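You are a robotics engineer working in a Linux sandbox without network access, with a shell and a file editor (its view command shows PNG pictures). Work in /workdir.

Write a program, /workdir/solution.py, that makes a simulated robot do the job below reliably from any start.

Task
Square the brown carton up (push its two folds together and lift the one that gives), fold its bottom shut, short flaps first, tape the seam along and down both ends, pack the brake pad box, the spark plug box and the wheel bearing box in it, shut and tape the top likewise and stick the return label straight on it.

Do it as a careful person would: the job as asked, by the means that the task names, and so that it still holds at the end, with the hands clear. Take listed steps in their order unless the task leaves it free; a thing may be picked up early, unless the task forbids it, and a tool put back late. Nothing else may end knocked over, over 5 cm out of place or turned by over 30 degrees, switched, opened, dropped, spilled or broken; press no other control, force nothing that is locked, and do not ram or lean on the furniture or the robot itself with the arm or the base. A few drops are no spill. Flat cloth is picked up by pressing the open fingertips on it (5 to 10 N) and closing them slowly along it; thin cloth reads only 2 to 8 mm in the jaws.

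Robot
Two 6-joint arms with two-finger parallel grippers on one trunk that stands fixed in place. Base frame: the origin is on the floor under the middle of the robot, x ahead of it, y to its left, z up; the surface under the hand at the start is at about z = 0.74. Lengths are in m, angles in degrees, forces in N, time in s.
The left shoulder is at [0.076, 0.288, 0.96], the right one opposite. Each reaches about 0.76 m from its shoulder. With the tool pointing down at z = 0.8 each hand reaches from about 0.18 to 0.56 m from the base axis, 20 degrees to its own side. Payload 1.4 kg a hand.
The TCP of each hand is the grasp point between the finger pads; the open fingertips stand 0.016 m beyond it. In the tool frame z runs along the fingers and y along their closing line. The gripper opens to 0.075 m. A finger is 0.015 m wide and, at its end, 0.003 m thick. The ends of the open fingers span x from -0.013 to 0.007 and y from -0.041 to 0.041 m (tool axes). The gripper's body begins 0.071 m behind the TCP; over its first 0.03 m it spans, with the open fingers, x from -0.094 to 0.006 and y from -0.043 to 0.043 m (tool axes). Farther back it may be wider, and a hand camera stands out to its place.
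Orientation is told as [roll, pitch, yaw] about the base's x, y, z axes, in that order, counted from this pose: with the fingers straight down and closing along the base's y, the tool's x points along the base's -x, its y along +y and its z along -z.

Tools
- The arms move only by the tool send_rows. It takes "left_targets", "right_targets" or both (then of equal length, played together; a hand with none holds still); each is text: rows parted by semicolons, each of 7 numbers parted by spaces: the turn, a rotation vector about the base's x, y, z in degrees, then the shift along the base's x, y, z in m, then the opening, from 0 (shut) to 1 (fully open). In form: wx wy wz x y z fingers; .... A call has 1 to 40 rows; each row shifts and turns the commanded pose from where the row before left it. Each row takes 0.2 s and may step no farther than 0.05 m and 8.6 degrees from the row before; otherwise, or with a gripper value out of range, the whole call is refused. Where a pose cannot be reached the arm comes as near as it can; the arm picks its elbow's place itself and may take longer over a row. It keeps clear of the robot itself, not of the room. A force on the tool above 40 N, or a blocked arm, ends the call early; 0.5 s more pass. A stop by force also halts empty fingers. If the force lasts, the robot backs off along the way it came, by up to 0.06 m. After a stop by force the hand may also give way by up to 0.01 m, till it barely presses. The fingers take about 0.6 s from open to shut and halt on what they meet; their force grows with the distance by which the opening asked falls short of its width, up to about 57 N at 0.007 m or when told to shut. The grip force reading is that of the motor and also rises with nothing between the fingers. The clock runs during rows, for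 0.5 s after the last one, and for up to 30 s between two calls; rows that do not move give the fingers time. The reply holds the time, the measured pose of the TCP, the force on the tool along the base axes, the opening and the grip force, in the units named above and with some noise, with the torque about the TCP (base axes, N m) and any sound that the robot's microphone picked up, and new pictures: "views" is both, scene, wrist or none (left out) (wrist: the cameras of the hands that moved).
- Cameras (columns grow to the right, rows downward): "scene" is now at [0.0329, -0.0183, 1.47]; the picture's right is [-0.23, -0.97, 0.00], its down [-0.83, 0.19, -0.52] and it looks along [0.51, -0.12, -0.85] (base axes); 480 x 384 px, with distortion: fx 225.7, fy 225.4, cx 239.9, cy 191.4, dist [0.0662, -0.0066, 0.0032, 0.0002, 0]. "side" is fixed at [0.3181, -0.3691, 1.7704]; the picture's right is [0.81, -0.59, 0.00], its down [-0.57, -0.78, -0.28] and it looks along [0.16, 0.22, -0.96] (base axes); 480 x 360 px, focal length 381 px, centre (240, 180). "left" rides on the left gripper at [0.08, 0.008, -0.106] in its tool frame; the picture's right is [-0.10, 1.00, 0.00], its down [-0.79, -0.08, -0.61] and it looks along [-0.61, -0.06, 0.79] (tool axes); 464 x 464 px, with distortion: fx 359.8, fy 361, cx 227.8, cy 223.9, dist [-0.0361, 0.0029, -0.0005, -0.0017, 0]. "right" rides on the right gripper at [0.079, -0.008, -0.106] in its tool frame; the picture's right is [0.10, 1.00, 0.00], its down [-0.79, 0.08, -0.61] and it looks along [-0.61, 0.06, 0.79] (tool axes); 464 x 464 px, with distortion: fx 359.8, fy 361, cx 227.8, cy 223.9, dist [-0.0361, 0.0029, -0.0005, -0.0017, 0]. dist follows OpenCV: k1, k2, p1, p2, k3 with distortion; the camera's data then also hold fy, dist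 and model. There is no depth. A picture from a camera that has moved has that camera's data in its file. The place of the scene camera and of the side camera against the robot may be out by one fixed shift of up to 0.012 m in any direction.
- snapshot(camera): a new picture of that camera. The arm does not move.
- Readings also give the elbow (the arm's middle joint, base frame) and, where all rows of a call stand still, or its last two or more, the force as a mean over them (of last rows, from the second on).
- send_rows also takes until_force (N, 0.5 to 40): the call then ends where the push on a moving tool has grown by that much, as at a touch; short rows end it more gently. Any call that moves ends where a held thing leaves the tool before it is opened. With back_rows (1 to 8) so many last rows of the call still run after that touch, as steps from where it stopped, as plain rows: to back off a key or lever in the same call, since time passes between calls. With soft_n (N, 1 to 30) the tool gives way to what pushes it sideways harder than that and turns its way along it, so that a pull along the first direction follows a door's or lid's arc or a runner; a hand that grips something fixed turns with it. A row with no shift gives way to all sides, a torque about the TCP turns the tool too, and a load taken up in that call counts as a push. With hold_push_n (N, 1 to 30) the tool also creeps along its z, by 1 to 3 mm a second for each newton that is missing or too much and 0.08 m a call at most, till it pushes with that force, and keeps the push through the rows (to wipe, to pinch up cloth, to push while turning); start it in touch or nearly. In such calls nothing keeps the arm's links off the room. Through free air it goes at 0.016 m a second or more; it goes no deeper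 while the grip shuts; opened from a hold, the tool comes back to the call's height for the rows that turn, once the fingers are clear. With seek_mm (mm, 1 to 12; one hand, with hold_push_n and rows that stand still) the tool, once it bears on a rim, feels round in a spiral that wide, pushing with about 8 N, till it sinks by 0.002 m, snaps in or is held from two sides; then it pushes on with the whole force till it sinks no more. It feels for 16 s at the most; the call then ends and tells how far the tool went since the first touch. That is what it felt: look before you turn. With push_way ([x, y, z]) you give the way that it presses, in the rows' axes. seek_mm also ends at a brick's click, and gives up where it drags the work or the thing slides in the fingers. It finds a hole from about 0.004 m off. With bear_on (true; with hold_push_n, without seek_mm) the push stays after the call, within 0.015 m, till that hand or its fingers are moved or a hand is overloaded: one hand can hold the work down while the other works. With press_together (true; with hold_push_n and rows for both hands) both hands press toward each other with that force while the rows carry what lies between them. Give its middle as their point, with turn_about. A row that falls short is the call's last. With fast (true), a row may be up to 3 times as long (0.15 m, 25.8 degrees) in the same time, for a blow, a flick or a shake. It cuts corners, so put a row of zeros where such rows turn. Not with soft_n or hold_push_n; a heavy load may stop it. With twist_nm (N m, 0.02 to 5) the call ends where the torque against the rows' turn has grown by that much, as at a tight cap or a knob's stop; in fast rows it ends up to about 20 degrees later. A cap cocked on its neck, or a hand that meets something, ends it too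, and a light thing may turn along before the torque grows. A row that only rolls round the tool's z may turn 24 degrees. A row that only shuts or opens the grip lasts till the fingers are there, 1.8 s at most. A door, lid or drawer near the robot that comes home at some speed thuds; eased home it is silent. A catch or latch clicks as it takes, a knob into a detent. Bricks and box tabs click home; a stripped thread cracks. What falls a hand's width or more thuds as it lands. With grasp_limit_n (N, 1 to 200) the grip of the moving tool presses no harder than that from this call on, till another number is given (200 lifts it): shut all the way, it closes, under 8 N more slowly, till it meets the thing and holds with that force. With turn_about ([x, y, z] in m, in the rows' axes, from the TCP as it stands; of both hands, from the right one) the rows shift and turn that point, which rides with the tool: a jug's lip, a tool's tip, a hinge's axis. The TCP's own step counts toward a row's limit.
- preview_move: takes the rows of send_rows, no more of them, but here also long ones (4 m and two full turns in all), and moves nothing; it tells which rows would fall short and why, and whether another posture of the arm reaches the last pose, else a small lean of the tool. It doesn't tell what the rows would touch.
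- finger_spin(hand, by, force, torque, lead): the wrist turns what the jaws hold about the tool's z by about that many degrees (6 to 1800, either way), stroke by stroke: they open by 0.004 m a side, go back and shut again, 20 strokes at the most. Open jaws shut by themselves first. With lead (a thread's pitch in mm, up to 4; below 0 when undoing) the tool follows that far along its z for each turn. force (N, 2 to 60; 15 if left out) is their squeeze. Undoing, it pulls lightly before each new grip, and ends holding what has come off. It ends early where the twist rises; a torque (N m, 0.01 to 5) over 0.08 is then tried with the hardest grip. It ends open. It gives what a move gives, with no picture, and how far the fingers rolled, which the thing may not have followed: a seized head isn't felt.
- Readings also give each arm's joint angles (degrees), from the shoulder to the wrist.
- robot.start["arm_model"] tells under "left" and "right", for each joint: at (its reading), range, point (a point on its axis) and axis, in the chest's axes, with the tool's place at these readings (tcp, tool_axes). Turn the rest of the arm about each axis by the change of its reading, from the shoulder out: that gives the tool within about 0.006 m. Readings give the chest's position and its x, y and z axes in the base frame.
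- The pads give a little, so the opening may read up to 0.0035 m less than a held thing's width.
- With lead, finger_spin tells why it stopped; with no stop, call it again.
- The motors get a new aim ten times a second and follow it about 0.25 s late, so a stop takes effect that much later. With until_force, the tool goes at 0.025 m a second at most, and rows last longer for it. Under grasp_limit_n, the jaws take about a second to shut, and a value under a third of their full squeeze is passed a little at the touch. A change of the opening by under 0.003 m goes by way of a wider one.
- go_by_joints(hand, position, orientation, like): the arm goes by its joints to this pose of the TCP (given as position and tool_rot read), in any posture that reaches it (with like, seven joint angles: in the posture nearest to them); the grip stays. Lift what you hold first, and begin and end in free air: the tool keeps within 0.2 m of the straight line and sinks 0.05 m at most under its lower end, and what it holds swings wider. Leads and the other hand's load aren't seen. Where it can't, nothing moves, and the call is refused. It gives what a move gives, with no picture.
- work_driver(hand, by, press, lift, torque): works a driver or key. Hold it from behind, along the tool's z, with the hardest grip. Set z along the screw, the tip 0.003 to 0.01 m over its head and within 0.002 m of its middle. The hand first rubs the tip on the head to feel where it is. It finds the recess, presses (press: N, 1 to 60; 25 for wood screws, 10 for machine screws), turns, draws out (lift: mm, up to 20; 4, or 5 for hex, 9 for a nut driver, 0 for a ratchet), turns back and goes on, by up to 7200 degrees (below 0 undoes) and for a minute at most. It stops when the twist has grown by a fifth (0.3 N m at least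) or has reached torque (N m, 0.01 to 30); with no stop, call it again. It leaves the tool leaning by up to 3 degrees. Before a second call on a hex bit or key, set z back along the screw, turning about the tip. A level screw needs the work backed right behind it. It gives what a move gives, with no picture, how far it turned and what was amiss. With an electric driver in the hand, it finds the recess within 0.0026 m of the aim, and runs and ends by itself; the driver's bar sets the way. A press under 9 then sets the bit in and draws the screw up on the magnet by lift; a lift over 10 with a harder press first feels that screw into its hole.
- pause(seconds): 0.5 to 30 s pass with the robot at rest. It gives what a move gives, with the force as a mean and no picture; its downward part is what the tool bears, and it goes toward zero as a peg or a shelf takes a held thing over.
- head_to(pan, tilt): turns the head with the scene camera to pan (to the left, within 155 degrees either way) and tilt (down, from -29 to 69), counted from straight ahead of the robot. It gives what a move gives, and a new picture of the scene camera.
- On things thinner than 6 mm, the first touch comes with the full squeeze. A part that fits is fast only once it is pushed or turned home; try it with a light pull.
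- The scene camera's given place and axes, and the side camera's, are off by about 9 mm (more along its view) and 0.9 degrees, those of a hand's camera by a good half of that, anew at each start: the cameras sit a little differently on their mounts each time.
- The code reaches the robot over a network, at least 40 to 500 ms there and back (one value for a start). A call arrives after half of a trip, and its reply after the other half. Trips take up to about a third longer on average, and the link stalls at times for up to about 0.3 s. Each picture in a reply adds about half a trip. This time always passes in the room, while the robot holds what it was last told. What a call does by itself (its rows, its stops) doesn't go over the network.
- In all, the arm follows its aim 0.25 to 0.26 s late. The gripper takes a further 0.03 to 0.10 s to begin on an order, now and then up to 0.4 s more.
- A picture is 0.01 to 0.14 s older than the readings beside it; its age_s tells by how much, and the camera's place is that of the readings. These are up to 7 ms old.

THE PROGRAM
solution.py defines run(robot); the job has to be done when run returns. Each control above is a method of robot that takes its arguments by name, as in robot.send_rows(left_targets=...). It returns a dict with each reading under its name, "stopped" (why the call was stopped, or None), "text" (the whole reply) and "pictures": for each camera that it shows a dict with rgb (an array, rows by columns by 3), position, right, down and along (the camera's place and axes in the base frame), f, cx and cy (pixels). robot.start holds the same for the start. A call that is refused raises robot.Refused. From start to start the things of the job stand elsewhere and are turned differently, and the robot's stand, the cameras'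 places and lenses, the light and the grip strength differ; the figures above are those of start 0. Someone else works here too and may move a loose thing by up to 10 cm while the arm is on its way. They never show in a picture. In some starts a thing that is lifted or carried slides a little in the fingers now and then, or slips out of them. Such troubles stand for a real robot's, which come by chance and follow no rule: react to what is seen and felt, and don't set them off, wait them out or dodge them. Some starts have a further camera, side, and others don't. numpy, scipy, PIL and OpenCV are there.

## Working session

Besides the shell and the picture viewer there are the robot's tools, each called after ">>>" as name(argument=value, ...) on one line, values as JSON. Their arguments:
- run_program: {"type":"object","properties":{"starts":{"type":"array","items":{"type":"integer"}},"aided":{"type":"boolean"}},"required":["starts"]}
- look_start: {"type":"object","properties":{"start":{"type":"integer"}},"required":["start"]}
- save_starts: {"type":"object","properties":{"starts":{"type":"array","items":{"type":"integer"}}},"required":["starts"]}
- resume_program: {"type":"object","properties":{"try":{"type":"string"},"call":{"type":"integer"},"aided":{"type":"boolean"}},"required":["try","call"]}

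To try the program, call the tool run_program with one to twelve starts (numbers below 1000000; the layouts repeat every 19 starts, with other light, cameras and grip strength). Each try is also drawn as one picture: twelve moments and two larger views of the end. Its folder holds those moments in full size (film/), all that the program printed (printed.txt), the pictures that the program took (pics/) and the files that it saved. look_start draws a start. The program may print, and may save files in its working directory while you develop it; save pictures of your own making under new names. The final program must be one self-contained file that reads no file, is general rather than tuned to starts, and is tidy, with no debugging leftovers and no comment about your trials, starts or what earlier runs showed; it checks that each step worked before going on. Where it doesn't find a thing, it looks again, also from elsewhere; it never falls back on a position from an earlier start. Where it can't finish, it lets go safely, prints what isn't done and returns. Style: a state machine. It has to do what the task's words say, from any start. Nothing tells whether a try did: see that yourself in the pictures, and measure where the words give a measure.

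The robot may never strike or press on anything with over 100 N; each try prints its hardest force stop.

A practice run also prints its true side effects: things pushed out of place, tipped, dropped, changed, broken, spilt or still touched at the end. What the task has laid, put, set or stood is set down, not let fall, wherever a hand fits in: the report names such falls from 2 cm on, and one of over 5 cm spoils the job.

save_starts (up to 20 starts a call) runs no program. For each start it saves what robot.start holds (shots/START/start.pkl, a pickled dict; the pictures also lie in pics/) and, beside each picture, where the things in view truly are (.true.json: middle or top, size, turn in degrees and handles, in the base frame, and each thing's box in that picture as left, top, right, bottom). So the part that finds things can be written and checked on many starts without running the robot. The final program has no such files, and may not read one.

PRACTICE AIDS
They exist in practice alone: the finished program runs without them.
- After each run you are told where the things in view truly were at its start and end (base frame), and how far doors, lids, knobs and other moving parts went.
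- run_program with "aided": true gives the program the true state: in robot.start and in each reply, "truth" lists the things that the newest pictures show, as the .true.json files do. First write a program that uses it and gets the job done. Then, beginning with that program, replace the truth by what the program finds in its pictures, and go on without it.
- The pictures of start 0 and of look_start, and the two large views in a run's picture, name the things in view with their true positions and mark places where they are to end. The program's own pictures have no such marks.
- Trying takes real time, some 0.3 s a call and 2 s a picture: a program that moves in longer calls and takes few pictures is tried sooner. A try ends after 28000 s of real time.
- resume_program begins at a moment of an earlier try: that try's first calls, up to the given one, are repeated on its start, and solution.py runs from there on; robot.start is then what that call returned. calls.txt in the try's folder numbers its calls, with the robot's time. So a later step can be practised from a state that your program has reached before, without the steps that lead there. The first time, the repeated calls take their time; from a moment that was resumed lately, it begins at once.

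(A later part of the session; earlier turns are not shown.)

```bash
cd /workdir && cat src/c_model.py src/d_view.py
```

```text
# ---------------------------------------------------------------- the carton

LENGTH, WIDTH, HEIGHT, FLAP, CARD = 0.24, 0.17, 0.101, 0.085, 0.004


class Carton:
    """The squared carton. Its axes run along the seam, across it, and toward the end that is worked on."""

    def __init__(self, centre, axes, flaps=(0, 0, 0, 0), legs=True):
        self.centre, self.axes, self.flaps, self.legs = centre, axes, list(flaps), legs

    def at(self, *local):
        return self.centre + self.axes @ vec(*local)

    def hinge(self, i):
        """Middle of a flap's hinge, the way out from its wall, and half its length; 0 and 1 are the short flaps."""
        sign, long = 1 - 2 * (i % 2), i > 1
        out = sign * self.axes[:, int(long)]
        middle = self.centre + out * (WIDTH if long else LENGTH) / 2 + self.axes[:, 2] * (HEIGHT / 2 - (0 if long else CARD))
        return middle, out, (LENGTH if long else WIDTH - 2 * CARD) / 2

    def flap_axes(self, i, angle):
        """The way from hinge to edge of a flap that is folded by angle, and the normal of its outer face."""
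        out, up, a = self.hinge(i)[1], self.axes[:, 2], math.radians(angle)
        return up * math.cos(a) - out * math.sin(a), out * math.cos(a) + up * math.sin(a)

    def flap_block(self, i, angle):
        middle, _, half = self.hinge(i)
        along, normal = self.flap_axes(i, angle)
        return Block(middle + along * FLAP / 2, np.column_stack([along, normal, np.cross(along, normal)]), vec(FLAP / 2, CARD / 2, half))

    def trunk(self):
        legs = FLAP if self.legs else 0
        return Block(self.at(0, 0, -legs / 2), self.axes, vec(LENGTH + CARD, WIDTH + CARD, HEIGHT + CARD + legs) / 2)

    def walls(self):
        _, _, half = self.trunk()
        depth = self.trunk().centre
        return [Block(depth + s * self.axes[:, k] * (half[k] - CARD / 2), self.axes, np.where(np.arange(3) == k, CARD / 2, half))
                for k in (0, 1) for s in (1, -1)]

    def blocks(self, hollow=False, without=()):
        flaps = [self.flap_block(i, a) for i, a in enumerate(self.flaps) if i not in without]
        return flaps + (self.walls() if hollow else [self.trunk()])

    def plates(self, shear=0.0):
        """The flaps, walls and legs or floor as the cameras see them, with the end walls out of square by shear."""
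        up, ends, flaps, rest = self.axes[:, 2], self.axes @ yawed(shear), [], []
        for i, angle in enumerate(np.radians(self.flaps)):
            sign, span, drop = 1 - 2 * (i % 2), LENGTH if i > 1 else WIDTH, HEIGHT / 2 - CARD * (i < 2)
            out = sign * (self.axes[:, 1] if i > 1 else ends[:, 0])
            middle = self.centre + sign * (ends[:, 1] * WIDTH if i > 1 else self.axes[:, 0] * LENGTH) / 2
            wall = np.column_stack([up, out, np.cross(up, out)])
            flap, half = wall @ yawed(-math.degrees(angle)), vec(FLAP, CARD, span - 2 * CARD) / 2
            flaps.append(Block(middle + up * drop + flap @ (half * (1, 1, 0)), flap, half))
            rest.append(Block(middle + out * CARD / 2, wall, vec(HEIGHT, CARD, span) / 2))
            rest += [Block(middle + out * CARD / 2 - up * (drop + FLAP / 2), wall, half)] * self.legs
        return flaps + rest + [Block(self.at(0, 0, -HEIGHT / 2), self.axes, vec(LENGTH, WIDTH, CARD) / 2)] * (not self.legs)

    def hull(self):
        """One block round all of it."""
        rise = FLAP * math.cos(math.radians(min(min(self.flaps), 90)))
        centre, axes, half = self.trunk()
        return Block(centre + axes[:, 2] * rise / 2, axes, half + Z * rise / 2)

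    def moved(self, centre, axes):
        return Carton(centre, axes, self.flaps, self.legs)

    def settled(self, x, y, axes):
        """The carton with these axes, resting on the table at (x, y)."""
        trial = self.moved(vec(x, y, 0), axes)
        centre, _, half = trial.hull()
        return self.moved(vec(x, y, TABLE - centre[2] + np.abs(axes[2]) @ half), axes)

    def way_to(self, goal, count, lift):
        """Poses on the way to goal that stay that far above the table."""
        swing, way = turn_of(goal.axes @ self.axes.T), []
        for k in np.linspace(0, 1, count):
            low = self.settled(*(self.centre + k * (goal.centre - self.centre))[:2], turn(k * swing) @ self.axes)
            way.append(low.moved(low.centre + lift * Z, low.axes))
        return [self] + way + [goal]

    def touching(self, i, angle, R, radius, station=0.0):
        """Where the fingertips are when fingers with axes R lie against the outer face of a flap."""
        along, normal = self.flap_axes(i, angle)
        outline = (FINGER_OUTLINE - TIP * Z) @ R.T
        standoff = np.where(radius + outline @ along <= FLAP, CARD / 2 - outline @ normal, -1).max()
        return self.hinge(i)[0] + station * self.axes[:, int(i < 2)] + radius * along + standoff * normal

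    def end_on(self, i, tilt):
        """Tool axes that lean in over an end wall, with the jaws across the seam."""
        out = self.hinge(i)[1]
        z = -Z * math.cos(math.radians(tilt)) - out * math.sin(math.radians(tilt))
        y = np.cross(out, Z)
        return np.column_stack([np.cross(y, z), y, z])


def finger_outline():
    """Points along the edges of the shut fingers, in tool axes."""
    z, knots = np.linspace(TIP, -0.06, 26), [-TIP, 0.002, 0.018, 0.035, 0.06]
    back = np.interp(-z, knots, [-0.010, -0.021, -0.038, -0.056, -0.086])
    thick = np.interp(-z, knots, [0.003, 0.008, 0.013, 0.021, 0.036])
    return np.vstack([np.column_stack([x + 0 * z, s * k * thick, z]) for x, k in ((back, 0.8), (0.006, 1)) for s in (1, -1)])


FINGER_OUTLINE = finger_outline()
Blank = namedtuple('Blank', 'fold axes angle')
Blank.__doc__ = """The carton before it is square: the middle of its left fold on the table, axes with x from the right
fold to the left one, and the angle by which its narrow walls have risen."""


def blank_block(blank):
    lean, rise = WIDTH * math.cos(math.radians(blank.angle)), WIDTH * math.sin(math.radians(blank.angle)) + 0.008
    left, right = max(0, -lean), -LENGTH - max(0, lean)
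    return Block(blank.fold + blank.axes @ vec((left + right) / 2, 0, rise / 2), blank.axes, vec(left - right, HEIGHT + 2 * FLAP, rise) / 2)


def blank_plates(blank):
    """The four walls, each with its flaps."""
    rising = blank.axes @ turn(blank.angle * Y)
    low, rise = blank.fold + CARD / 2 * Z, -WIDTH * rising[:, 0]
    along, over = -LENGTH * blank.axes[:, 0], CARD * rising[:, 2] * math.cos(math.radians(blank.angle))
    wide, narrow = vec(LENGTH, HEIGHT + 2 * FLAP + 0.002, CARD) / 2, vec(WIDTH, HEIGHT + 2 * FLAP - 0.006, CARD) / 2
    return [Block(low + along / 2, blank.axes, wide), Block(low + along + rise / 2, rising, narrow),
            Block(low + over + rise / 2, rising, narrow), Block(low + over + rise + along / 2, blank.axes, wide)]


def nudged(pose, x):
    """A pose shifted by x[0] and x[1] on the table and turned by x[2] degrees."""
    return pose[0] + vec(x[0], x[1], 0), yawed(x[2]) @ pose[1]


# ---------------------------------------------------------------- the other things

BOXES = {'spark': vec(0.09, 0.048, 0.026) / 2, 'brake': vec(0.105, 0.054, 0.034) / 2, 'bearing': vec(0.054, 0.054, 0.024) / 2}
FEEDER, LABEL, STAND = vec(0.118, 0.12, 0.075) / 2, vec(0.114, 0.076, 0.0004) / 2, vec(0.193, 0.42, 0.265) / 2


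def standing(half, pose):
    """The block of that size that stands on the table at a pose."""
    return Block(vec(pose[0][0], pose[0][1], TABLE + half[2]), pose[1], half)


def label_on(feeder):
    """The label on its feeder; it juts out toward the feeder's -x."""
    return Block(feeder.centre + feeder.axes @ vec(-0.026, 0, FEEDER[2]), feeder.axes, LABEL)


def label_pinch(axes, dip, flip):
    """Tool axes that reach along the x of these axes, dipping by that angle, with the jaws above and below the label."""
    z = vec(math.cos(math.radians(dip)), 0, -math.sin(math.radians(dip)))
    return axes @ np.column_stack([flip * Y, np.cross(z, flip * Y), z])


def sheet_on(stand):
    return Block(stand.centre + stand.axes @ vec(SX, 0, 0), stand.axes @ turn(SL * Y), vec(0.001, STAND[1], STAND[2] / math.cos(math.radians(SL))))
SX,SL=-0.03,25


ROLLER, GUN_MIDDLE, GUN_WEIGHT = vec(0.105, -0.058, 0), vec(-0.0365, -0.0085, 0), 3.6
GUN_SPHERES = np.array([(0.03 * math.cos(a), 0.03 * math.sin(a), 0, 0.033) for a in np.arange(6) * math.pi / 3]
                       + [(0.105, -0.058, w, 0.013) for w in (-0.015, 0.015)] + [(0.07, -0.035, 0, 0.028)]
                       + [(u, -0.0255, 0, 0.017) for u in (-0.12, -0.145, -0.172)])


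def gun_blocks(gun):
    """A gun's pose is its hub, and axes with x from the handle to the head and z along the hub."""
    return [Block(gun[0] + gun[1] @ vec(0.03, -0.005, 0), gun[1], vec(0.087, 0.062, 0.029)),
            Block(gun[0] + gun[1] @ vec(-0.125, -0.0255, 0), gun[1], vec(0.063, 0.011, 0.017))]


def disc(centre, axes, radius, half_height, sides):
    """Blocks that make up a regular prism."""
    half = vec(radius, radius * math.tan(math.pi / sides), half_height)
    return [Block(centre, axes @ yawed(angle), half) for angle in np.arange(0, 180, 360 / sides)]


def gun_handle(gun):
    return Block(gun[0] + gun[1] @ vec(HU, -0.0255, 0), gun[1], vec(HL, HW, HH))


def gun_red_parts(gun):
    """The handle and the upper cap of the hub, as the gun lies on either side."""
    return [gun_handle(gun)] + disc(gun[0] + CZ * Z, gun[1], CR, 0.001, 8)
CZ,CR,HU,HL,HW,HH,RR,RH=0.029,0.035,-0.127,0.062,0.0105,0.017,0.0575,0.024


def gun_grasp(pitch, backward):
    """The tool's pose in the gun's axes."""
    return vec(-0.09, -0.0255, -0.004), tool(0, -pitch, 0) @ yawed(180 * backward)


def gun_rolling(roller, way, lean):
    """The gun upright on its roller, its handle leaning by that many degrees along the way."""
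    along = -Z * math.cos(math.radians(lean)) - way * math.sin(math.radians(lean))
    hub = np.cross(Z, way)
    axes = np.column_stack([along, np.cross(hub, along), hub])
    return roller - axes @ ROLLER, axes


# ---------------------------------------------------------------- pictures

def cube_edges(count):
    """Points along the edges of the cube from -1 to 1, and the axis along which each edge runs."""
    steps = np.linspace(-1, 1, 2 * count + 1)[1::2]
    points = [np.roll((t, a, b), k) for k in range(3) for a in (1, -1) for b in (1, -1) for t in steps]
    return np.array(points), np.repeat(np.eye(3, dtype=bool), 4 * count, axis=0)


CUBE, CUBE_RUN = cube_edges(14)
TEAL = np.float32([100, 141, 137])
Contour = namedtuple('Contour', 'owner local pixel normal rim')
Contour.__doc__ = """Points on the visible edges of blocks; normals point outward, and on the rim the background lies beyond."""


def pierced(origin, rays, blocks):
    """How far each ray runs, in its own lengths, before it meets one of the blocks."""
    first = np.full(len(rays), np.inf)
    for block in blocks:
        way = rays @ block.axes + 1e-12
        middle, half = (block.centre - origin) @ block.axes / way, block.half / np.abs(way)
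        near, far = (middle - half).max(-1), (middle + half).min(-1)
        first = np.where((near < far) & (near > 0), np.minimum(first, near), first)
    return first


def on_blocks(blocks, owner, local):
    centres, axes, halves = (np.array(part)[owner] for part in zip(*blocks))
    return centres + np.einsum('nij,nj->ni', axes, local * halves)


class View:
    """A picture, its camera's pose (axes: right, down, along), and what stood in the way when it was taken."""

    def __init__(self, picture):
        rgb = np.asarray(picture['rgb'], np.float32)
        r, g, b = np.moveaxis(rgb / (rgb.sum(-1, keepdims=True) + 30), -1, 0)
        table = (g - r > 0.06) & (np.abs(g - b) < 0.04)
        self.rgb = rgb * (TEAL / np.median(rgb[table], axis=0) if table.mean() > 0.02 else 1)
        self.focal, self.middle = vec(picture['f'], picture.get('fy', picture['f'])), vec(picture['cx'], picture['cy'])
        self.lens = np.array(picture.get('dist', [0] * 5), float)
        axes = np.array([picture[k] for k in ('right', 'down', 'along')], float).T
        self.pose = np.array(picture['position'], float), Rotation.from_matrix(axes).as_matrix()
        self.spheres, self.screens = np.zeros((0, 4)), []

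    def project(self, points):
        v = (points - self.pose[0]) @ self.pose[1]
        x, y = (np.clip(v[..., k] / np.maximum(v[..., 2], 1e-3), -2, 2) for k in (0, 1))
        r, k = x * x + y * y, self.lens
        gain = 1 + r * (k[0] + r * (k[1] + r * k[4]))
        return np.stack([x * gain + 2 * k[2] * x * y + k[3] * (r + 2 * x * x),
                         y * gain + 2 * k[3] * x * y + k[2] * (r + 2 * y * y)], -1) * self.focal + self.middle

    def rays(self, pixels):
        flat = cv2.undistortPoints(((pixels - self.middle) / self.focal).reshape(-1, 1, 2), np.eye(3), self.lens)
        return np.c_[flat[:, 0], np.ones(len(flat))] @ self.pose[1].T

    def on_level(self, pixels, z):
        rays = self.rays(np.asarray(pixels, float))
        return self.pose[0] + rays * (z - self.pose[0][2]) / rays[:, 2:]

    def sample(self, image, pixels):
        flat = pixels.reshape(-1, pixels.shape[-2], 2).astype(np.float32)
        values = cv2.remap(image, flat[..., 0], flat[..., 1], cv2.INTER_LINEAR, borderMode=cv2.BORDER_REPLICATE)
        return values.reshape(pixels.shape[:-1] + image.shape[2:])

    def sees(self, points, blocks=()):
        """Whether points lie in the picture, and behind neither the arms, the screens nor these blocks."""
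        rays, pixels = points - self.pose[0], self.project(points)
        far = np.linalg.norm(rays, axis=1)
        seen = (np.abs(pixels - self.middle) < self.middle - 4).all(1) & (rays @ self.pose[1][:, 2] > 0.5 * far)
        seen &= pierced(self.pose[0], rays, [*blocks, *self.screens]) > 1 - 0.002 / far
        offsets = self.spheres[:, :3] - self.pose[0]
        depth = (rays / far[:, None]) @ offsets.T
        behind_sphere = ((offsets ** 2).sum(1) - depth ** 2 < self.spheres[:, 3] ** 2) & (depth > 0) & (depth < far[:, None] + self.spheres[:, 3])
        return seen & ~behind_sphere.any(1)

    def contour(self, blocks, screens=()):
        owner, local, run = [], [], []
        for n, block in enumerate(blocks):
            facing = (CUBE * ((self.pose[0] - block.centre) @ block.axes) > block.half) & ~CUBE_RUN
            keep = (facing.sum(1) == 1) & (CUBE_RUN @ block.half > 0.006)
            owner += [n] * keep.sum()
            local.append(CUBE[keep])
            run.append(CUBE_RUN[keep] @ block.axes.T)
        owner, local, run = np.array(owner, int), np.vstack(local), np.vstack(run)
        points = on_blocks(blocks, owner, local)
        pixel = self.project(points)
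        normal = unit(self.project(points + 0.001 * run) - pixel + 1e-9)[:, ::-1] * (1, -1)
        normal *= np.sign((normal * (pixel - self.project(on_blocks(blocks, owner, 0.9 * local)))).sum(1))[:, None]
        rim = np.isinf(pierced(self.pose[0], self.rays(pixel + 2.5 * normal), blocks))
        seen = self.sees(points, [*blocks, *screens])
        return Contour(*(part[seen] for part in (owner, local, pixel, normal, rim)))

    def drops(self, image, contour, reach):
        """For each point of a contour: how far along its normal the image falls most steeply, and by how much."""
        offsets = np.arange(-reach - 2.5, reach + 2.6, 0.5)
        profile = self.sample(image, contour.pixel[:, None] + offsets[:, None] * contour.normal[:, None])
        fall, offsets = profile[:, :-4] - profile[:, 4:], offsets[2:-2]
        best = 3 + np.argmax((fall * (1 - 0.4 * (offsets / (reach + 1)) ** 2))[:, 3:-3], axis=1)
        around = np.take_along_axis(fall, best[:, None] + np.arange(-3, 4), 1)
        weight = np.maximum(around - 0.5 * around[:, 3:4], 0) + 1e-6
        return offsets[best] + 0.5 * (weight @ np.arange(-3, 4)) / weight.sum(1), around[:, 3]

    def edges(self, image, blocks, reach):
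        """The rim of the blocks, moved onto the edges that lie within reach of it in the image, and how many points it had."""
        contour = self.contour(blocks)
        contour = Contour(*(part[contour.rim] for part in contour))
        if not len(contour.rim):
            return contour, 0
        offset, fall = self.drops(image, contour, reach)
        found = contour._replace(pixel=contour.pixel + offset[:, None] * contour.normal)
        return Contour(*(part[fall > 0.2] for part in found)), len(fall)

    def misses(self, blocks, edges):
        """By how many pixels the blocks miss these edges."""
        return ((self.project(on_blocks(blocks, edges.owner, edges.local)) - edges.pixel) * edges.normal).sum(1)

    def silhouette(self, blocks):
        mask = np.zeros(self.rgb.shape[:2], np.uint8)
        for block in blocks:
            pixels = self.project(block.centre + (np.sign(CUBE) * block.half) @ block.axes.T)
            cv2.fillConvexPoly(mask, cv2.convexHull(np.round(pixels * 16).astype(np.int32)), 1, shift=4)
        return mask

    def colour(self, name):
        """From 0 to 1, how much each pixel has the colour of that thing. The table serves as the measure of light."""
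        r, g, b = np.moveaxis(self.rgb / (self.rgb.sum(-1, keepdims=True) + 30), -1, 0)
        return {'table': lambda: ramp(g - r, 0.04, 0.07) * ramp(np.abs(g - b - 0.01), 0.06, 0.035),
                'card': lambda: ramp(r - b, -0.06, 0.11),
                'tape': lambda: ramp(r - b, 0.2, 0.3),
                'red': lambda: ramp(r - 2 * g + b, 0.02, 0.2),
                'gun': lambda: ramp(r - g, 0.03, 0.14),
                'brake': lambda: ramp(np.minimum(g - b, g - r), 0.04, 0.08),
                'spark': lambda: ramp(np.minimum(g - b - 0.06, 0.35 - 2 * (r - g)), 0.07, 0.15),
                'bearing': lambda: ramp(b - g, 0.02, 0.08),
                'white': lambda: ramp(self.rgb.min(-1), 100, 145) * ramp(np.abs(r - b), 0.09, 0.05),
                'dark': lambda: ramp(self.rgb.max(-1), 105, 80) * ramp(g - r, 0.07, 0.04)}[name]()

    def search(self, image, place, reach, turns):
        """The best match of the blocks place(x) to a patch in the image, over shifts within reach and these turns: its worth and x."""
        hidden, found = self.hidden(), []
        for degrees in turns:
            blocks = place(vec(0, 0, degrees))
            inside = self.silhouette(blocks)
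            left, top, width, height = cv2.boundingRect(inside)
            if width < 3 or height < 3:
                continue
            centre = np.mean([block.centre for block in blocks], axis=0)
            scale = self.focal[0] / np.linalg.norm(centre - self.pose[0])
            rim, far = int(0.012 * scale) + 1, int(reach * scale) + 1
            inside = np.pad(inside[top:top + height, left:left + width], rim).astype(np.float32)
            around = cv2.dilate(inside, np.ones((2 * rim + 1,) * 2)) - inside
            patch = np.pad(np.where(hidden, np.float32(0.5), image), far + rim, constant_values=0.5)
            patch = patch[top:top + height + 2 * (far + rim), left:left + width + 2 * (far + rim)]
            _, worth, _, spot = cv2.minMaxLoc(cv2.matchTemplate(patch, inside / inside.sum() - around / around.sum(), cv2.TM_CCORR))
            shift = self.on_level([self.project(centre) + spot - far], centre[2])[0] - centre
            found.append((worth, vec(shift[0], shift[1], degrees)))
        return max(found, key=lambda match: match[0], default=(0.0, np.zeros(3)))

    def hidden(self):
        """The pixels that the arms and the screens cover."""
        mask = self.silhouette(self.screens)
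        for *centre, radius in self.spheres:
            depth = (centre - self.pose[0]) @ self.pose[1][:, 2]
            if depth > radius + 0.03:
                cv2.circle(mask, tuple(self.project(centre).astype(int).tolist()), int(self.focal[0] * radius / depth), 1, -1)
        return mask > 0


def ramp(values, low, high):
    return np.clip((values - low) / (high - low), 0, 1)


def softened(misses, tolerance):
    """Residuals that count less and less beyond the tolerance."""
    return np.sign(misses) * np.sqrt(np.log1p((misses / tolerance) ** 2))


def fit(view, image, build, spread, reaches, slack=0.8):
    """The parameters x that lay the rim of the blocks build(x) on the edges in the image, and the share of it that then fits.

    spread holds how far each parameter is expected to lie from zero. build may also move the view.
    """
    x, spread = np.zeros(len(spread)), np.array(spread, float)
    for reach in reaches:
        edges, total = view.edges(image, build(x), reach)
        if len(edges.rim) < 10:
            return x * 0, 0.0
        x = least_squares(lambda x: np.r_[softened(view.misses(build(x), edges), max(slack, reach / 4)) / 2, x / spread],
                          x, x_scale=spread, max_nfev=8, ftol=1e-3).x
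    return x, (np.abs(view.misses(build(x), edges)) < 2 * slack).sum() / total


def fingertip(views, expected):
    """The pixel of a fingertip's end, from pictures that a hand's camera took of different backgrounds."""
    left, top = np.round(expected).astype(int) - 45
    window = np.percentile([view.rgb[top:top + 100, left:left + 90].max(-1) for view in views], 75, axis=0)
    window = cv2.resize(window, None, fx=4, fy=4, interpolation=cv2.INTER_LINEAR)
    count, labels, stats, _ = cv2.connectedComponentsWithStats((window < 0.62 * np.median(window[:120])).astype(np.uint8))
    fingers = [n for n in range(1, count) if stats[n, 1] > 0 and stats[n, 1] + stats[n, 3] == len(window) and stats[n, 4] > 1000]
    if not fingers:
        return None
    rows, columns = np.nonzero(labels == max(fingers, key=lambda n: stats[n, 3]))
    return vec(columns[rows < rows.min() + 10].mean(), rows.min()) / 4 - 0.4 + (left, top)
```

```bash
cd /workdir && cat src/d_eyes.py; cat dev/hook.py dev/xroute.py dev/xstep.py
```

```text
# ---------------------------------------------------------------- finding things

GAZE = (-15, 55)
FINGER_ENDS = np.array([(0.0052, side * 0.0392, TIP) for side in (1, -1)])
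JOINT_DOUBT, JOINT_PLAY = np.radians((0.7, 0.8, 0.8, 1.5, 1.5, 3.0)), np.radians([0.25] * 6)
HAND_CAMERA_DOUBT, HEAD_CAMERA_DOUBT = (0.005, 0.005, 0.01, 0.5, 0.5, 0.5), (0.008, 0.008, 0.012, 0.8, 0.8, 0.8)


class Unseen(Trouble):
    """A thing was not found in the pictures."""


def offset_pose(x):
    return x[:3], turn(x[3:])


def patches(mask, opening=1):
    """The pixels (column, row) of each patch in a mask, the largest patch first."""
    mask = cv2.morphologyEx(mask.astype(np.uint8), cv2.MORPH_OPEN, np.ones((opening,) * 2, np.uint8))
    count, labels, stats, _ = cv2.connectedComponentsWithStats(mask)
    return [np.argwhere(labels == n)[:, ::-1].astype(float) for n in 1 + np.argsort(-stats[1:, 4])[:12]]


def moved_blank(blank, x):
    middle = blank_block(blank).centre * (1, 1, 0)
    return Blank(middle + vec(x[0], x[1], 0) + yawed(x[2]) @ (blank.fold - middle), yawed(x[2]) @ blank.axes, blank.angle + sum(x[3:]))


class Eyes:
    """Takes pictures with calibrated cameras and finds the things of the job in them."""

    def __init__(self, body):
        self.body, self.gaze, self.table = body, None, None
        self.mounts = {camera: np.zeros(6) for camera in ('scene', *HANDS)}

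    def look(self, camera='scene', screens=(), gaze=GAZE):
        body = self.body
        if camera == 'scene' and gaze != self.gaze:
            body.call('head_to', pan=gaze[0], tilt=gaze[1])
            self.gaze = gaze
        view = View(body.call('snapshot', camera=camera)['pictures'][camera])
        view.camera, view.given = camera, view.pose
        if camera in HANDS:
            view.angles = body.arms[camera].angles(*body.read_pose(camera))[0]
            view.drive = np.tanh((body.arms[camera].angles(*body.aim[camera])[0] - body.arms[camera].errors - view.angles) / 0.005)
            view.given = compose(invert(body.read_pose(camera)), view.pose)
        self.mount(view, self.mounts[camera], body.arms[camera].errors if camera in HANDS else None)
        for h in HANDS:
            cover = np.vstack([hand_spheres(body.width(h) / 0.075), body.load[h][:0 if h == camera else None]])
            centres, radii = body.arms[h].spheres(body.arms[h].angles(*body.pose(h))[0], cover)
            spheres = np.c_[centres, radii + 0.003]
            view.spheres = np.vstack([view.spheres, spheres[np.linalg.norm(centres - view.pose[0], axis=1) > radii + 0.065]])
        view.screens = [FIXTURES[1], *screens]
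        return view

    def mount(self, view, offset, errors=None):
        """Set a view's pose for this offset of its camera and these errors of its arm's joints."""
        view.pose = compose(view.given, offset_pose(offset))
        if errors is not None:
            view.pose = compose(self.body.arms[view.camera].chain(view.angles + errors)[:2], view.pose)

    def aims(self, h, targets, distance, blocks, opening=1.0):
        """Free tool poses with which the hand's camera has one of the targets that far away, above its fingers."""
        R = np.repeat(leanings(range(0, 76, 15), range(-180, 180, 30), range(-180, 180, 30)), len(targets), 0)
        sight = R @ unit(vec(-0.45, 0, 0.9))
        p = np.tile(targets, (len(R) // len(targets), 1)) - distance * sight - R @ vec(0.08, 0, -0.106)
        free = self.body.worth(h, p[:, None], R[:, None], [blocks], opening, margin=0.03, touching=False) > 0.7
        return p[free], R[free], sight[free]

    def calibration_poses(self, h, blank, blocks, count=8):
        """Poses that show two or more corners of the flat carton and differ much in each joint."""
        block = blank_block(blank)
        corners = block.centre + (np.array([(i, j, 0) for i in (1, -1) for j in (1, -1)]) * block.half) @ block.axes.T
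        p, R, sight = self.aims(h, np.vstack([block.centre, (corners + 2 * block.centre) / 3]), 0.39, blocks)
        seen = np.einsum('nij,nci->ncj', R @ turn(-38 * Y), corners - (p + R @ vec(0.08, 0, -0.106))[:, None])
        down, across = -seen[..., 0] / seen[..., 2], seen[..., 1] / seen[..., 2]
        good = (((np.abs(across) < 0.54) & (down > -0.54) & (down < 0.2)).sum(1) >= 2) & (sight[:, 2] < -0.6)
        q = self.body.arms[h].angles(p, R)[0]
        good &= (q[:, 1] > -0.4) & (np.abs(q[:, 0]) < 1.35)
        p, R, q = p[good], R[good], q[good] * (2, 1.5, 1.5, 1, 1, 0.6)
        apart, chosen = np.linalg.norm(q - q.mean(0), axis=1), []
        for _ in range(min(count, len(q))):
            chosen.append(np.argmax(apart))
            apart = np.minimum(apart if len(chosen) > 1 else np.inf, np.linalg.norm(q - q[chosen[-1]], axis=1))
        return [(p[k], R[k], 1.0) for k in sorted(chosen, key=lambda k: q[k, 5])]

    def place_view(self, view, plates, spread, reaches):
        """Move a view's camera till the flat carton fits. Returns the offset of the camera, and the share that fits."""
        pose = view.pose

        def build(x):
            view.pose = compose(pose, offset_pose(x))
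            return plates

        x, share = fit(view, view.colour('card'), build, spread, reaches, 1.0)
        build(x)
        return x, share

    def calibrate(self, views, scene, blank):
        """Find the errors of the joints and of the cameras' mounts from views of the flat carton.

        Each arm has six numbers for its camera, six for its joints' errors and six for their play.
        """
        plates = blank_plates(blank)
        views = [view for view in views if self.place_view(view, plates, [0.015] * 3 + [3] * 3, (70, 45, 25, 12, 6, 3))[1] > 0.6]
        edges, ends = [view.edges(view.colour('card'), plates, 3)[0] for view in views], []
        for h in HANDS:
            own = [view for view in views if view.camera == h]
            if len(own) < 5:
                raise Unseen('the %s camera does not see the flat carton' % h)
            self.mount(own[0], self.mounts[h], np.zeros(6))
            ends += [(own[0], k, fingertip(own, pixel)) for k, pixel in enumerate(own[0].project(self.finger_ends(own[0], np.zeros(6))))]
        spread = np.r_[0.02, 0.02, 2, 0.5, 2 * [*HAND_CAMERA_DOUBT, *JOINT_DOUBT, *JOINT_PLAY]]

        def residuals(x):
            parts, errors = dict(zip(HANDS, x[4:].reshape(2, 3, 6))), {}
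            for view in views:
                offset, error, play = parts[view.camera]
                errors[view] = error + play * view.drive
                self.mount(view, offset, errors[view])
            plates = blank_plates(moved_blank(blank, x[:4]))
            return np.concatenate([softened(view.misses(plates, found), 8) for view, found in zip(views, edges)] + [x / spread]
                                  + [(view.project(self.finger_ends(view, errors[view])[k]) - pixel) / 1.5 for view, k, pixel in ends if pixel is not None])

        x = least_squares(residuals, 0 * spread, x_scale=spread, max_nfev=15, ftol=1e-3).x
        for h, (offset, error, _) in zip(HANDS, x[4:].reshape(2, 3, 6)):
            self.mounts[h] = offset
            self.body.calibrate(h, error)
        self.mount(scene, np.zeros(6))
        self.mounts['scene'], share = self.place_view(scene, blank_plates(moved_blank(blank, x[:4])), HEAD_CAMERA_DOUBT, (10, 5, 2))
        print('   calibrated', len(views), round(share, 2), (8 * residuals(x)[:-48].std()).round(1), sum(e[2] is None for e in ends), x[:4].round(3), *[str((self.mounts[h] * [1e3, 1e3, 1e3, 1, 1, 1]).round(1)) for h in self.mounts], *[np.degrees(self.body.arms[h].errors).round(1) for h in HANDS])  # DEV
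        if share < 0.6:
            raise Unseen('the cameras do not agree')

    def finger_ends(self, view, errors):
        p, R = self.body.arms[view.camera].chain(view.angles + errors)[:2]
        return p + FINGER_ENDS @ R.T

    # ------------------------------------------------------------ things on the table

    def find_table(self, view):
        """Note the corners of what is seen of the table."""
        pixels = np.vstack([patch for patch in patches(view.colour('table') > 0.5, 3) if len(patch) > 300] or [np.zeros((0, 2))])
        if len(pixels) < 2000:
            raise Unseen('the table is not seen')
        self.table = cv2.convexHull(view.on_level(pixels, TABLE)[:, :2].astype(np.float32))

    def within_table(self, points):
        """How far inside the table's edge each point lies."""
        return np.array([cv2.pointPolygonTest(self.table, (float(x), float(y)), True) for x, y in np.reshape(points, (-1, 3))[:, :2]])

    def spots(self, view, mask, height, opening=1):
        """The patches of a mask that lie on the table, as points at that height above it."""
        found = [view.on_level(patch, TABLE + height) for patch in patches(mask & ~view.hidden(), opening)]
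        return [points for points in found if self.within_table(points.mean(0))[0] > -0.03]

    def match(self, view, image, blocks_at, pose, reach, turns, slack=0.0015):
        """The pose near a given one at which some blocks cover a patch in the image, and how well they do."""
        worth, x = view.search(image, lambda x: blocks_at(nudged(pose, x)), reach, turns)
        pose, scale = nudged(pose, x), view.focal[0] / np.linalg.norm(pose[0] - view.pose[0])
        x, share = fit(view, image, lambda x: blocks_at(nudged(pose, x)), (0.01, 0.01, 8),
                       [max(2, scale * k) for k in (0.012, 0.006, 0.003)], max(0.8, slack * scale))
        return nudged(pose, x), share

    def stand(self, view):
        image = view.colour('white')
        for points in self.spots(view, image > 0.5, 0.13, 3):
            if len(points) > 400:
                pose, share = self.match(view, image, lambda pose: [sheet_on(standing(STAND, pose))], (points.mean(0), np.eye(3)), 0.12, range(-20, 21, 5), 0.006)
                if share > 0.4:
                    return standing(STAND, pose)
        raise Unseen('the leaflet is not seen')

    def feeder(self, view):
        """The feeder is the dark thing on the table; the label on it tells its pose."""
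        image = cv2.morphologyEx(view.colour('white'), cv2.MORPH_CLOSE, np.ones((3, 3)))
        for points in self.spots(view, cv2.dilate(view.colour('dark'), np.ones((3, 3))) > 0.5, 0.06, 3):
            if len(points) > 60 and self.within_table(points.mean(0))[0] > 0.03:
                pose, share = self.match(view, image, lambda pose: [label_on(standing(FEEDER, pose))], (points.mean(0), np.eye(3)), 0.05, range(-70, 71, 7))
                if share > 0.5:
                    return standing(FEEDER, pose)
        raise Unseen('the label feeder is not seen')

    def gun(self, view):
        """The tape gun, lying on either side."""
        image, found = view.colour('red'), []
        for points in self.spots(view, image > 0.5, 0.04, 2)[:2]:
            for axes in (np.eye(3), turn(180 * X)):
                found.append(self.match(view, image, gun_red_parts, (points.mean(0) * (1, 1, 0) + (TABLE + 0.029) * Z, axes), 0.15, range(0, 360, 6)))
        gun, share = max(found, key=lambda match: match[1], default=(None, 0))
        if share < 0.7:
            raise Unseen('the tape gun is not seen')
        return gun

    def box(self, view, name):
        image = 1 - view.colour('table')
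        for points in self.spots(view, view.colour(name) > 0.5, 0.015)[:3]:
            pose, share = self.match(view, image, lambda pose: [standing(BOXES[name], pose)], (points.mean(0), np.eye(3)), 0.035, range(-90, 90, 9))
            if share > 0.5:
                return standing(BOXES[name], pose)
        raise Unseen('the %s box is not seen' % name)

    def flat_blank(self, view):
        """The flat carton, wherever it lies. The slots between its flaps tell left from right."""
        image = view.colour('card') * (1 - view.colour('tape'))
        for points in self.spots(view, image > 0.9, 0, 3)[:1]:
            blank_at = lambda pose: Blank((pose[0] + pose[1][:, 0] * (LENGTH + WIDTH) / 2) * (1, 1, 0) + TABLE * Z, pose[1], 0.0)
            pose, share = self.match(view, image, lambda pose: blank_plates(blank_at(pose)), (points.mean(0), np.eye(3)), 0.08, range(0, 180, 6), 0.006)
            blanks = [blank_at((pose[0], yawed(half_turn) @ pose[1])) for half_turn in (0, 180)]
            slots = np.array([[(-WIDTH + dx, side * y, 0.008) for side in (1, -1) for y in np.linspace(0.065, 0.125, 8)] for dx in (-0.004, 0, 0.004)])
            if share > 0.5:
                return min(blanks, key=lambda blank: view.sample(view.rgb[..., 0], view.project(blank.fold + slots @ blank.axes.T)).min(0).mean())
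        raise Unseen('the flat carton is not seen')

    def has_left(self, view, blocks):
        """Whether the table shows where these blocks should be."""
        inside = cv2.erode(view.silhouette(blocks), np.ones((5, 5))) > 0
        return inside.any() and (view.colour('table')[inside] > 0.7).mean() > 0.04

    # ------------------------------------------------------------ close looks

    def close_by(self, view, image, blocks_at, pose, name, least=0.6):
        pose, share = self.match(view, image, blocks_at, pose, 0.035, range(-12, 13, 6), 0.001)
        print('   close', name, round(share, 2))  # DEV
        if share < least:
            raise Unseen('the %s is not where it was' % name)
        return pose

    def box_close_by(self, view, name, box):
        return standing(box.half, self.close_by(view, 1 - view.colour('table'), lambda pose: [standing(box.half, pose)], box[:2], name + ' box'))

    def gun_close_by(self, view, gun):
        return self.close_by(view, view.colour('red'), gun_red_parts, gun, 'tape gun')

    def label_close_by(self, view, feeder):
        """The label on its feeder, with its height as this camera sees it."""
        image = cv2.morphologyEx(view.colour('white'), cv2.MORPH_CLOSE, np.ones((7, 7)))
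        label = Block(*self.close_by(view, image, lambda pose: [Block(*pose, LABEL)], label_on(feeder)[:2], 'label'), LABEL)
        moved = lambda x: Block(label.centre + x[:3], yawed(x[3]) @ label.axes, LABEL)
        return moved(fit(view, image, lambda x: [moved(x)], (0.006, 0.006, 0.005, 2), (6, 3))[0])

    def gun_in_hand(self, view, grasp):
        """The grasp as the hand's camera shows it: the gun may slide along its handle and pivot between the pads."""
        hand = self.body.pose('right')

        def slid(x):
            return grasp[0] + vec(x[0], 0, x[1]), turn(x[2] * Y) @ grasp[1]

        def blocks(x):
            gun = compose(hand, invert(slid(x)))
            return [gun_handle(gun)] + disc(*gun, RR, RH, 16)

        x, share = fit(view, view.colour('gun'), blocks, (0.01, 0.003, 5), (80, 40, 16, 6), 2)
        print('   in hand', x, round(share, 2))  # DEV
        if share < 0.5:
            raise Unseen('the tape gun has moved in the hand')
        return slid(x)

    # ------------------------------------------------------------ the carton

    def taped(self, view, carton, points):
        """The share of these points on the carton that show tape, of those that are in sight."""
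        seen = view.sees(points, [carton.trunk()])
        if seen.mean() < 0.5:
            raise Unseen('the tape is out of sight')
        return (view.sample(view.colour('tape'), view.project(points[seen])) > 0.5).mean()

    def label_on_carton(self, view, carton, lane):
        image = cv2.morphologyEx(view.colour('white'), cv2.MORPH_CLOSE, np.ones((3, 3)))
        pose, share = self.match(view, image, lambda pose: [Block(*pose, LABEL)], (carton.at(0, lane, HEIGHT / 2 + CARD), carton.axes), 0.07, range(-40, 41, 5))
        if share < 0.6:
            raise Unseen('the label is not seen on the carton')
        return Block(*pose, LABEL)

    def card(self, view):
        """The colour of card, but not where the other things are."""
        return view.colour('card') * (1 - view.colour('red'))

    def blank(self, view, guess):
        """The carton before it is square, near a guess or else at any angle of its walls."""
        image, middle, found = self.card(view), blank_block(guess).centre * (1, 1, 0), []
        for angle in (guess.angle, 0, 20, 45, 70, 90, 115, 140):
            blank = guess._replace(fold=guess.fold + middle - blank_block(guess._replace(angle=angle)).centre * (1, 1, 0), angle=angle)
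            blank = moved_blank(blank, view.search(image, lambda x: blank_plates(moved_blank(blank, x)), 0.15, range(-30, 31, 6))[1])
            x, share = fit(view, image, lambda x: blank_plates(moved_blank(blank, x)), (0.01, 0.01, 8, 15), (6, 4, 2))
            found.append((share, moved_blank(blank, x)))
            if share > 0.85:
                break
        share, blank = max(found, key=lambda match: match[0])
        if share < 0.6:
            raise Unseen('the carton is not seen')
        return blank._replace(angle=max(blank.angle, 0.0))

    def flap_angles(self, view, image, carton, shear):
        """The flaps' angles that best explain where there is card and how it is shaded."""
        pixels = np.argwhere(cv2.dilate(view.silhouette(Carton(carton.centre, carton.axes, [-15] * 4, carton.legs).blocks()), np.ones((3, 3))) & ~view.hidden())
        is_card, light = image[tuple(pixels.T)], np.log(view.rgb[tuple(pixels.T)].sum(-1) + 30)
        origin, rays = view.pose[0], view.rays(pixels[:, ::-1].astype(float))

        def cast(block):
            depth = pierced(origin, rays, [block])
            spot = (origin + np.minimum(depth, 9)[:, None] * rays - block.centre) @ block.axes / block.half
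            face = np.argmax(np.abs(spot), axis=1)
            return depth, block.axes.T[face] * np.sign(spot[np.arange(len(face)), face])[:, None]

        def nearest(a, b):
            front = a[0] < b[0]
            return np.where(front, a[0], b[0]), np.where(front[:, None], a[1], b[1])

        def cost(depth, normal):
            seen = np.isfinite(depth)
            both = seen & (is_card > 0.5)
            rise = (origin[2] + depth[both] * rays[both, 2] - carton.at(0, 0, HEIGHT / 2)[2])[:, None]
            terms = np.c_[np.ones(both.sum()), normal[both], normal[both, 2:] * np.minimum(rise, 0), np.minimum(rise, 0)]
            weights = np.linalg.solve(terms.T @ terms + 1e-3 * np.eye(6), terms.T @ light[both])
            return (np.abs(is_card - seen).sum() + np.minimum(((terms @ weights - light[both]) / 0.4) ** 2, 1).sum()) / len(seen)

        def flap(i, angle):
            return cast(Carton(carton.centre, carton.axes, [angle] * 4).plates(shear)[i])

        flaps = list(carton.flaps)
        body = reduce(nearest, map(cast, carton.plates(shear)[4:] + [standing(vec(LENGTH, WIDTH, CARD) / 2, (carton.centre, carton.axes))]))
        for i in (2, 3, 0, 1):
            if i < 2 and min(flaps[2:]) > 35:
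                break
            rest = reduce(nearest, [flap(k, flaps[k]) for k in range(4) if k != i], body)
            angles = np.arange(-12, 105 if i < 2 else 65, 4.0)
            flaps[i] = float(min(angles, key=lambda a: cost(*nearest(rest, flap(i, a))) + 0.008 * min(abs(a - carton.flaps[i]) / 30, 1)))
        return flaps

    def carton(self, view, guess, reach=0.15):
        """The squared carton near a guess, and the share of its outline that fits."""
        image, found = self.card(view), []
        loose = guess.axes[2, 2] > 0.5 and min(guess.flaps) < 90
        spread = np.r_[0.012, 0.012, 10, 12 if guess.legs and max(guess.flaps) < 60 else 2, [4] * 4 if loose else []]

        def varied(carton, x):
            return Carton(*nudged((carton.centre, carton.axes), x), np.add(carton.flaps, x[4:] if len(x) > 4 else 0), carton.legs)

        def refined(carton, shear, reaches):
            x, share = fit(view, image, lambda x: varied(carton, x).plates(shear + x[3]), spread, reaches)
            return varied(carton, x), shear + x[3], share

        near = varied(guess, view.search(image, lambda x: varied(guess, x).blocks(), reach, (-20, 0, 20))[1] * (1, 1, 0))
        for degrees in (0, 12, -12, 24, -24, 40, -40):
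            found.append(refined(varied(near, view.search(image, lambda x: varied(near, x).blocks(), 0.03, [degrees])[1]), 0, (6, 4, 2)))
            if found[-1][2] > 0.85:
                break
        carton, shear, share = max(found, key=lambda match: match[2])
        if loose:
            carton.flaps = self.flap_angles(view, image, carton, shear)
            carton, shear, share = refined(carton, shear, (3, 2))
        return carton, share
import pickle, sys, time
np.set_printoptions(precision=4,suppress=True,linewidth=200)
A=vec
def R2rpy(R): return Rotation.from_matrix(R@DOWN).as_euler('xyz',degrees=True)
class Dev(Body):
    def __init__(s,robot,state=None):
        if state and 'arm_model' not in robot.start:
            robot.start['arm_model']=ARM
        Body.__init__(s,robot); s.log=[]; s.n=0; s.last=robot.start
        if state:
            s.aim={h:(np.array(state[h][0]),tool(*state[h][1])) for h in HANDS}; s.opening={h:state[h][2] for h in HANDS}; s.n=state['n']
    def state(s):
        d={h:([round(float(v),5) for v in s.aim[h][0]],[round(float(v),3) for v in R2rpy(s.aim[h][1])],float(s.opening[h])) for h in HANDS}; d['n']=s.n
        return d
    def call(s,name,**k):
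        if s.log: s.log[-1]['state']=s.state()
        r=Body.call(s,name,**k); s.n+=1; s.last=r
        if 'heard' in r.get('text',''): print('   >>',s.n,r['text'].split('heard')[1].split('\n')[0])
        s.log.append(dict(n=s.n,name=name,state=s.state(),r={k:v for k,v in s.reading.items() if k!='pictures'},pics={c:{a:b for a,b in p.items() if a!='rgb'} for c,p in r['pictures'].items()}))
        for c,p in r['pictures'].items(): cv2.imwrite('c%03d_%s.png'%(s.n,c),np.ascontiguousarray(p['rgb'][:,:,::-1]))
        return r
    def flush(s):
        if s.log: s.log[-1]['state']=s.state()
        pickle.dump(s.log,open('log.pkl','wb'))
    def truth(s): return {t['name']:t for t in s.last.get('truth') or []}
    def rep(s,tag='',cam='scene'):
        for c in cam.split(): s.call('snapshot',camera=c)
        T=s.truth(); c=T.get('brown carton',{})
        print(s.n,tag,'Fl',s.force('left').round(),'Fr',s.force('right').round(),c.get('centre'),c.get('yaw'),c.get('tilt'),'|',' '.join('%s %.0f'%(''.join(w[0] for w in n.split()[2:]),t['now']) for n,t in T.items() if 'now' in t and 'back wall' not in n and abs(t['now'])>2.5))
        for n,t in T.items():
            if ('tape' in n or 'strip' in n) and 'gun' not in n: print(t)
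def run(robot):
    b=Dev(robot,globals().get('STATE'))
    try: exp(b)
    except Trouble as e: print('TROUBLE',b.n,e,[v for k,v in b.last.items() if 'reach' in k])
    finally: b.flush()
def seq(L): return {h:[w[h] for w in L] for h in L[0]}
ARM={'left': {'at': [35.11, 22.28, 0.0, 83.17, 74.2, 90.71, 34.28], 'range': [[-148.0, 173.0], [-88.0, 118.0], [0.0, 0.0], [2.0, 175.0], [-88.0, 88.0], [2.0, 178.0], [-118.0, 118.0]], 'point': [[0.06, 0.3, -0.0409], [0.0763, 0.2885, 0.0], [0.0763, 0.2885, 0.0], [0.1582, 0.2309, 0.2443], [0.3645, 0.0859, 0.2368], [0.3972, 0.0629, 0.1631], [0.3653, 0.0859, 0.1275]], 'axis': [[0.0, 0.0, -1.0], [0.5752, 0.818, 0.0], [0.0, 0.0, 0.0], [0.5752, 0.818, 0.0], [0.5752, 0.818, 0.0], [0.818, -0.5752, 0.006], [-0.012, -0.0068, 0.9999]], 'slides': [False, False, False, False, False, False, False], 'tcp': [0.3229, 0.0874, -0.004], 'tool_axes': [[-0.9998, 0.0145, -0.0119], [0.0144, 0.9999, 0.0069], [0.012, 0.0068, -0.9999]]}, 'right': {'at': [8.15, 2.92, 0.0, 107.4, 69.72, 90.65, 7.78], 'range': [[-148.0, 173.0], [-88.0, 118.0], [0.0, 0.0], [2.0, 175.0], [-88.0, 88.0], [2.0, 178.0], [-118.0, 118.0]], 'point': [[0.06, -0.3, -0.0409], [0.0798, -0.2971, 0.0], [0.0798, -0.2971, 0.0], [0.0931, -0.2952, 0.2637], [0.3412, -0.2597, 0.2348], [0.3802, -0.2541, 0.1608], [0.3412, -0.2601, 0.1255]], 'axis': [[0.0, 0.0, 1.0], [-0.1417, 0.9899, 0.0], [0.0, 0.0, 0.0], [-0.1417, 0.9899, 0.0], [-0.1417, 0.9899, 0.0], [-0.9899, -0.1417, 0.0006], [0.001, -0.0113, -0.9999]], 'slides': [False, False, False, False, False, False, False], 'tcp': [0.2973, -0.2619, -0.0055], 'tool_axes': [[-1.0, -0.0064, -0.0009], [-0.0064, 0.9999, -0.0113], [0.001, -0.0113, -0.9999]]}}
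_route=Body.route
def route(s,h,start,goal,blocks,margin=0.025):
    try: return _route(s,h,start,goal,blocks,margin)
    except NoWay:
        for p in(start,goal):
            q=s.arms[h].angles(*p)[0]; g=s.gaps(h,q,blocks)[0]; print(h,p[0],np.degrees(q).round(),'room',s.arms[h].room(*p).round(),'gap',g.min().round(3),g.argmin(),'own',s.gaps(h,q,blocks,None,False)[0].min().round(3))
        raise
Body.route=route
_follow=Body.follow
def follow(s,paths,**k):
    fr=sys._getframe(1).f_code.co_name
    if fr in STEP and not DRY:
        P={h:[p] if isinstance(p,tuple) else p for h,p in paths.items()}
        for i in range(max(map(len,P.values()))):
            _follow(s,{h:p[min(i,len(p)-1)] for h,p in P.items()},**k)
            for c in CAMS.split() if s.n>=globals().get('FROM',0) else (): s.call('snapshot',camera=c)
            T=s.truth(); c=T.get('brown carton',{})
            print(s.n,*['%s %s F %s'%(h[0],*((s.tip(h).round(3),s.force(h).round()) if fr!='roll' else (rollpos(s),(s.job.carton.axes.T@s.force(h)).round()))) for h in P],c.get('centre'),c.get('yaw'),c.get('tilt'),' '.join('%s %.0f'%(''.join(w[0] for w in n.split()[2:]),t['now']) for n,t in T.items() if 'now' in t and abs(t['now'])>2.5))
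    else: _follow(s,paths,**k)
Body.follow=follow
def rollpos(s):
    g=compose(s.pose('right'),invert(s.job.grasp)); K=s.job.carton; return '%s al %.0f'%((K.axes.T@(g[0]+g[1]@ROLLER-K.centre)-0.053*Z).round(3),math.degrees(math.atan2(-g[1][:,0]@K.axes[:,0],-g[1][2,0])))
```

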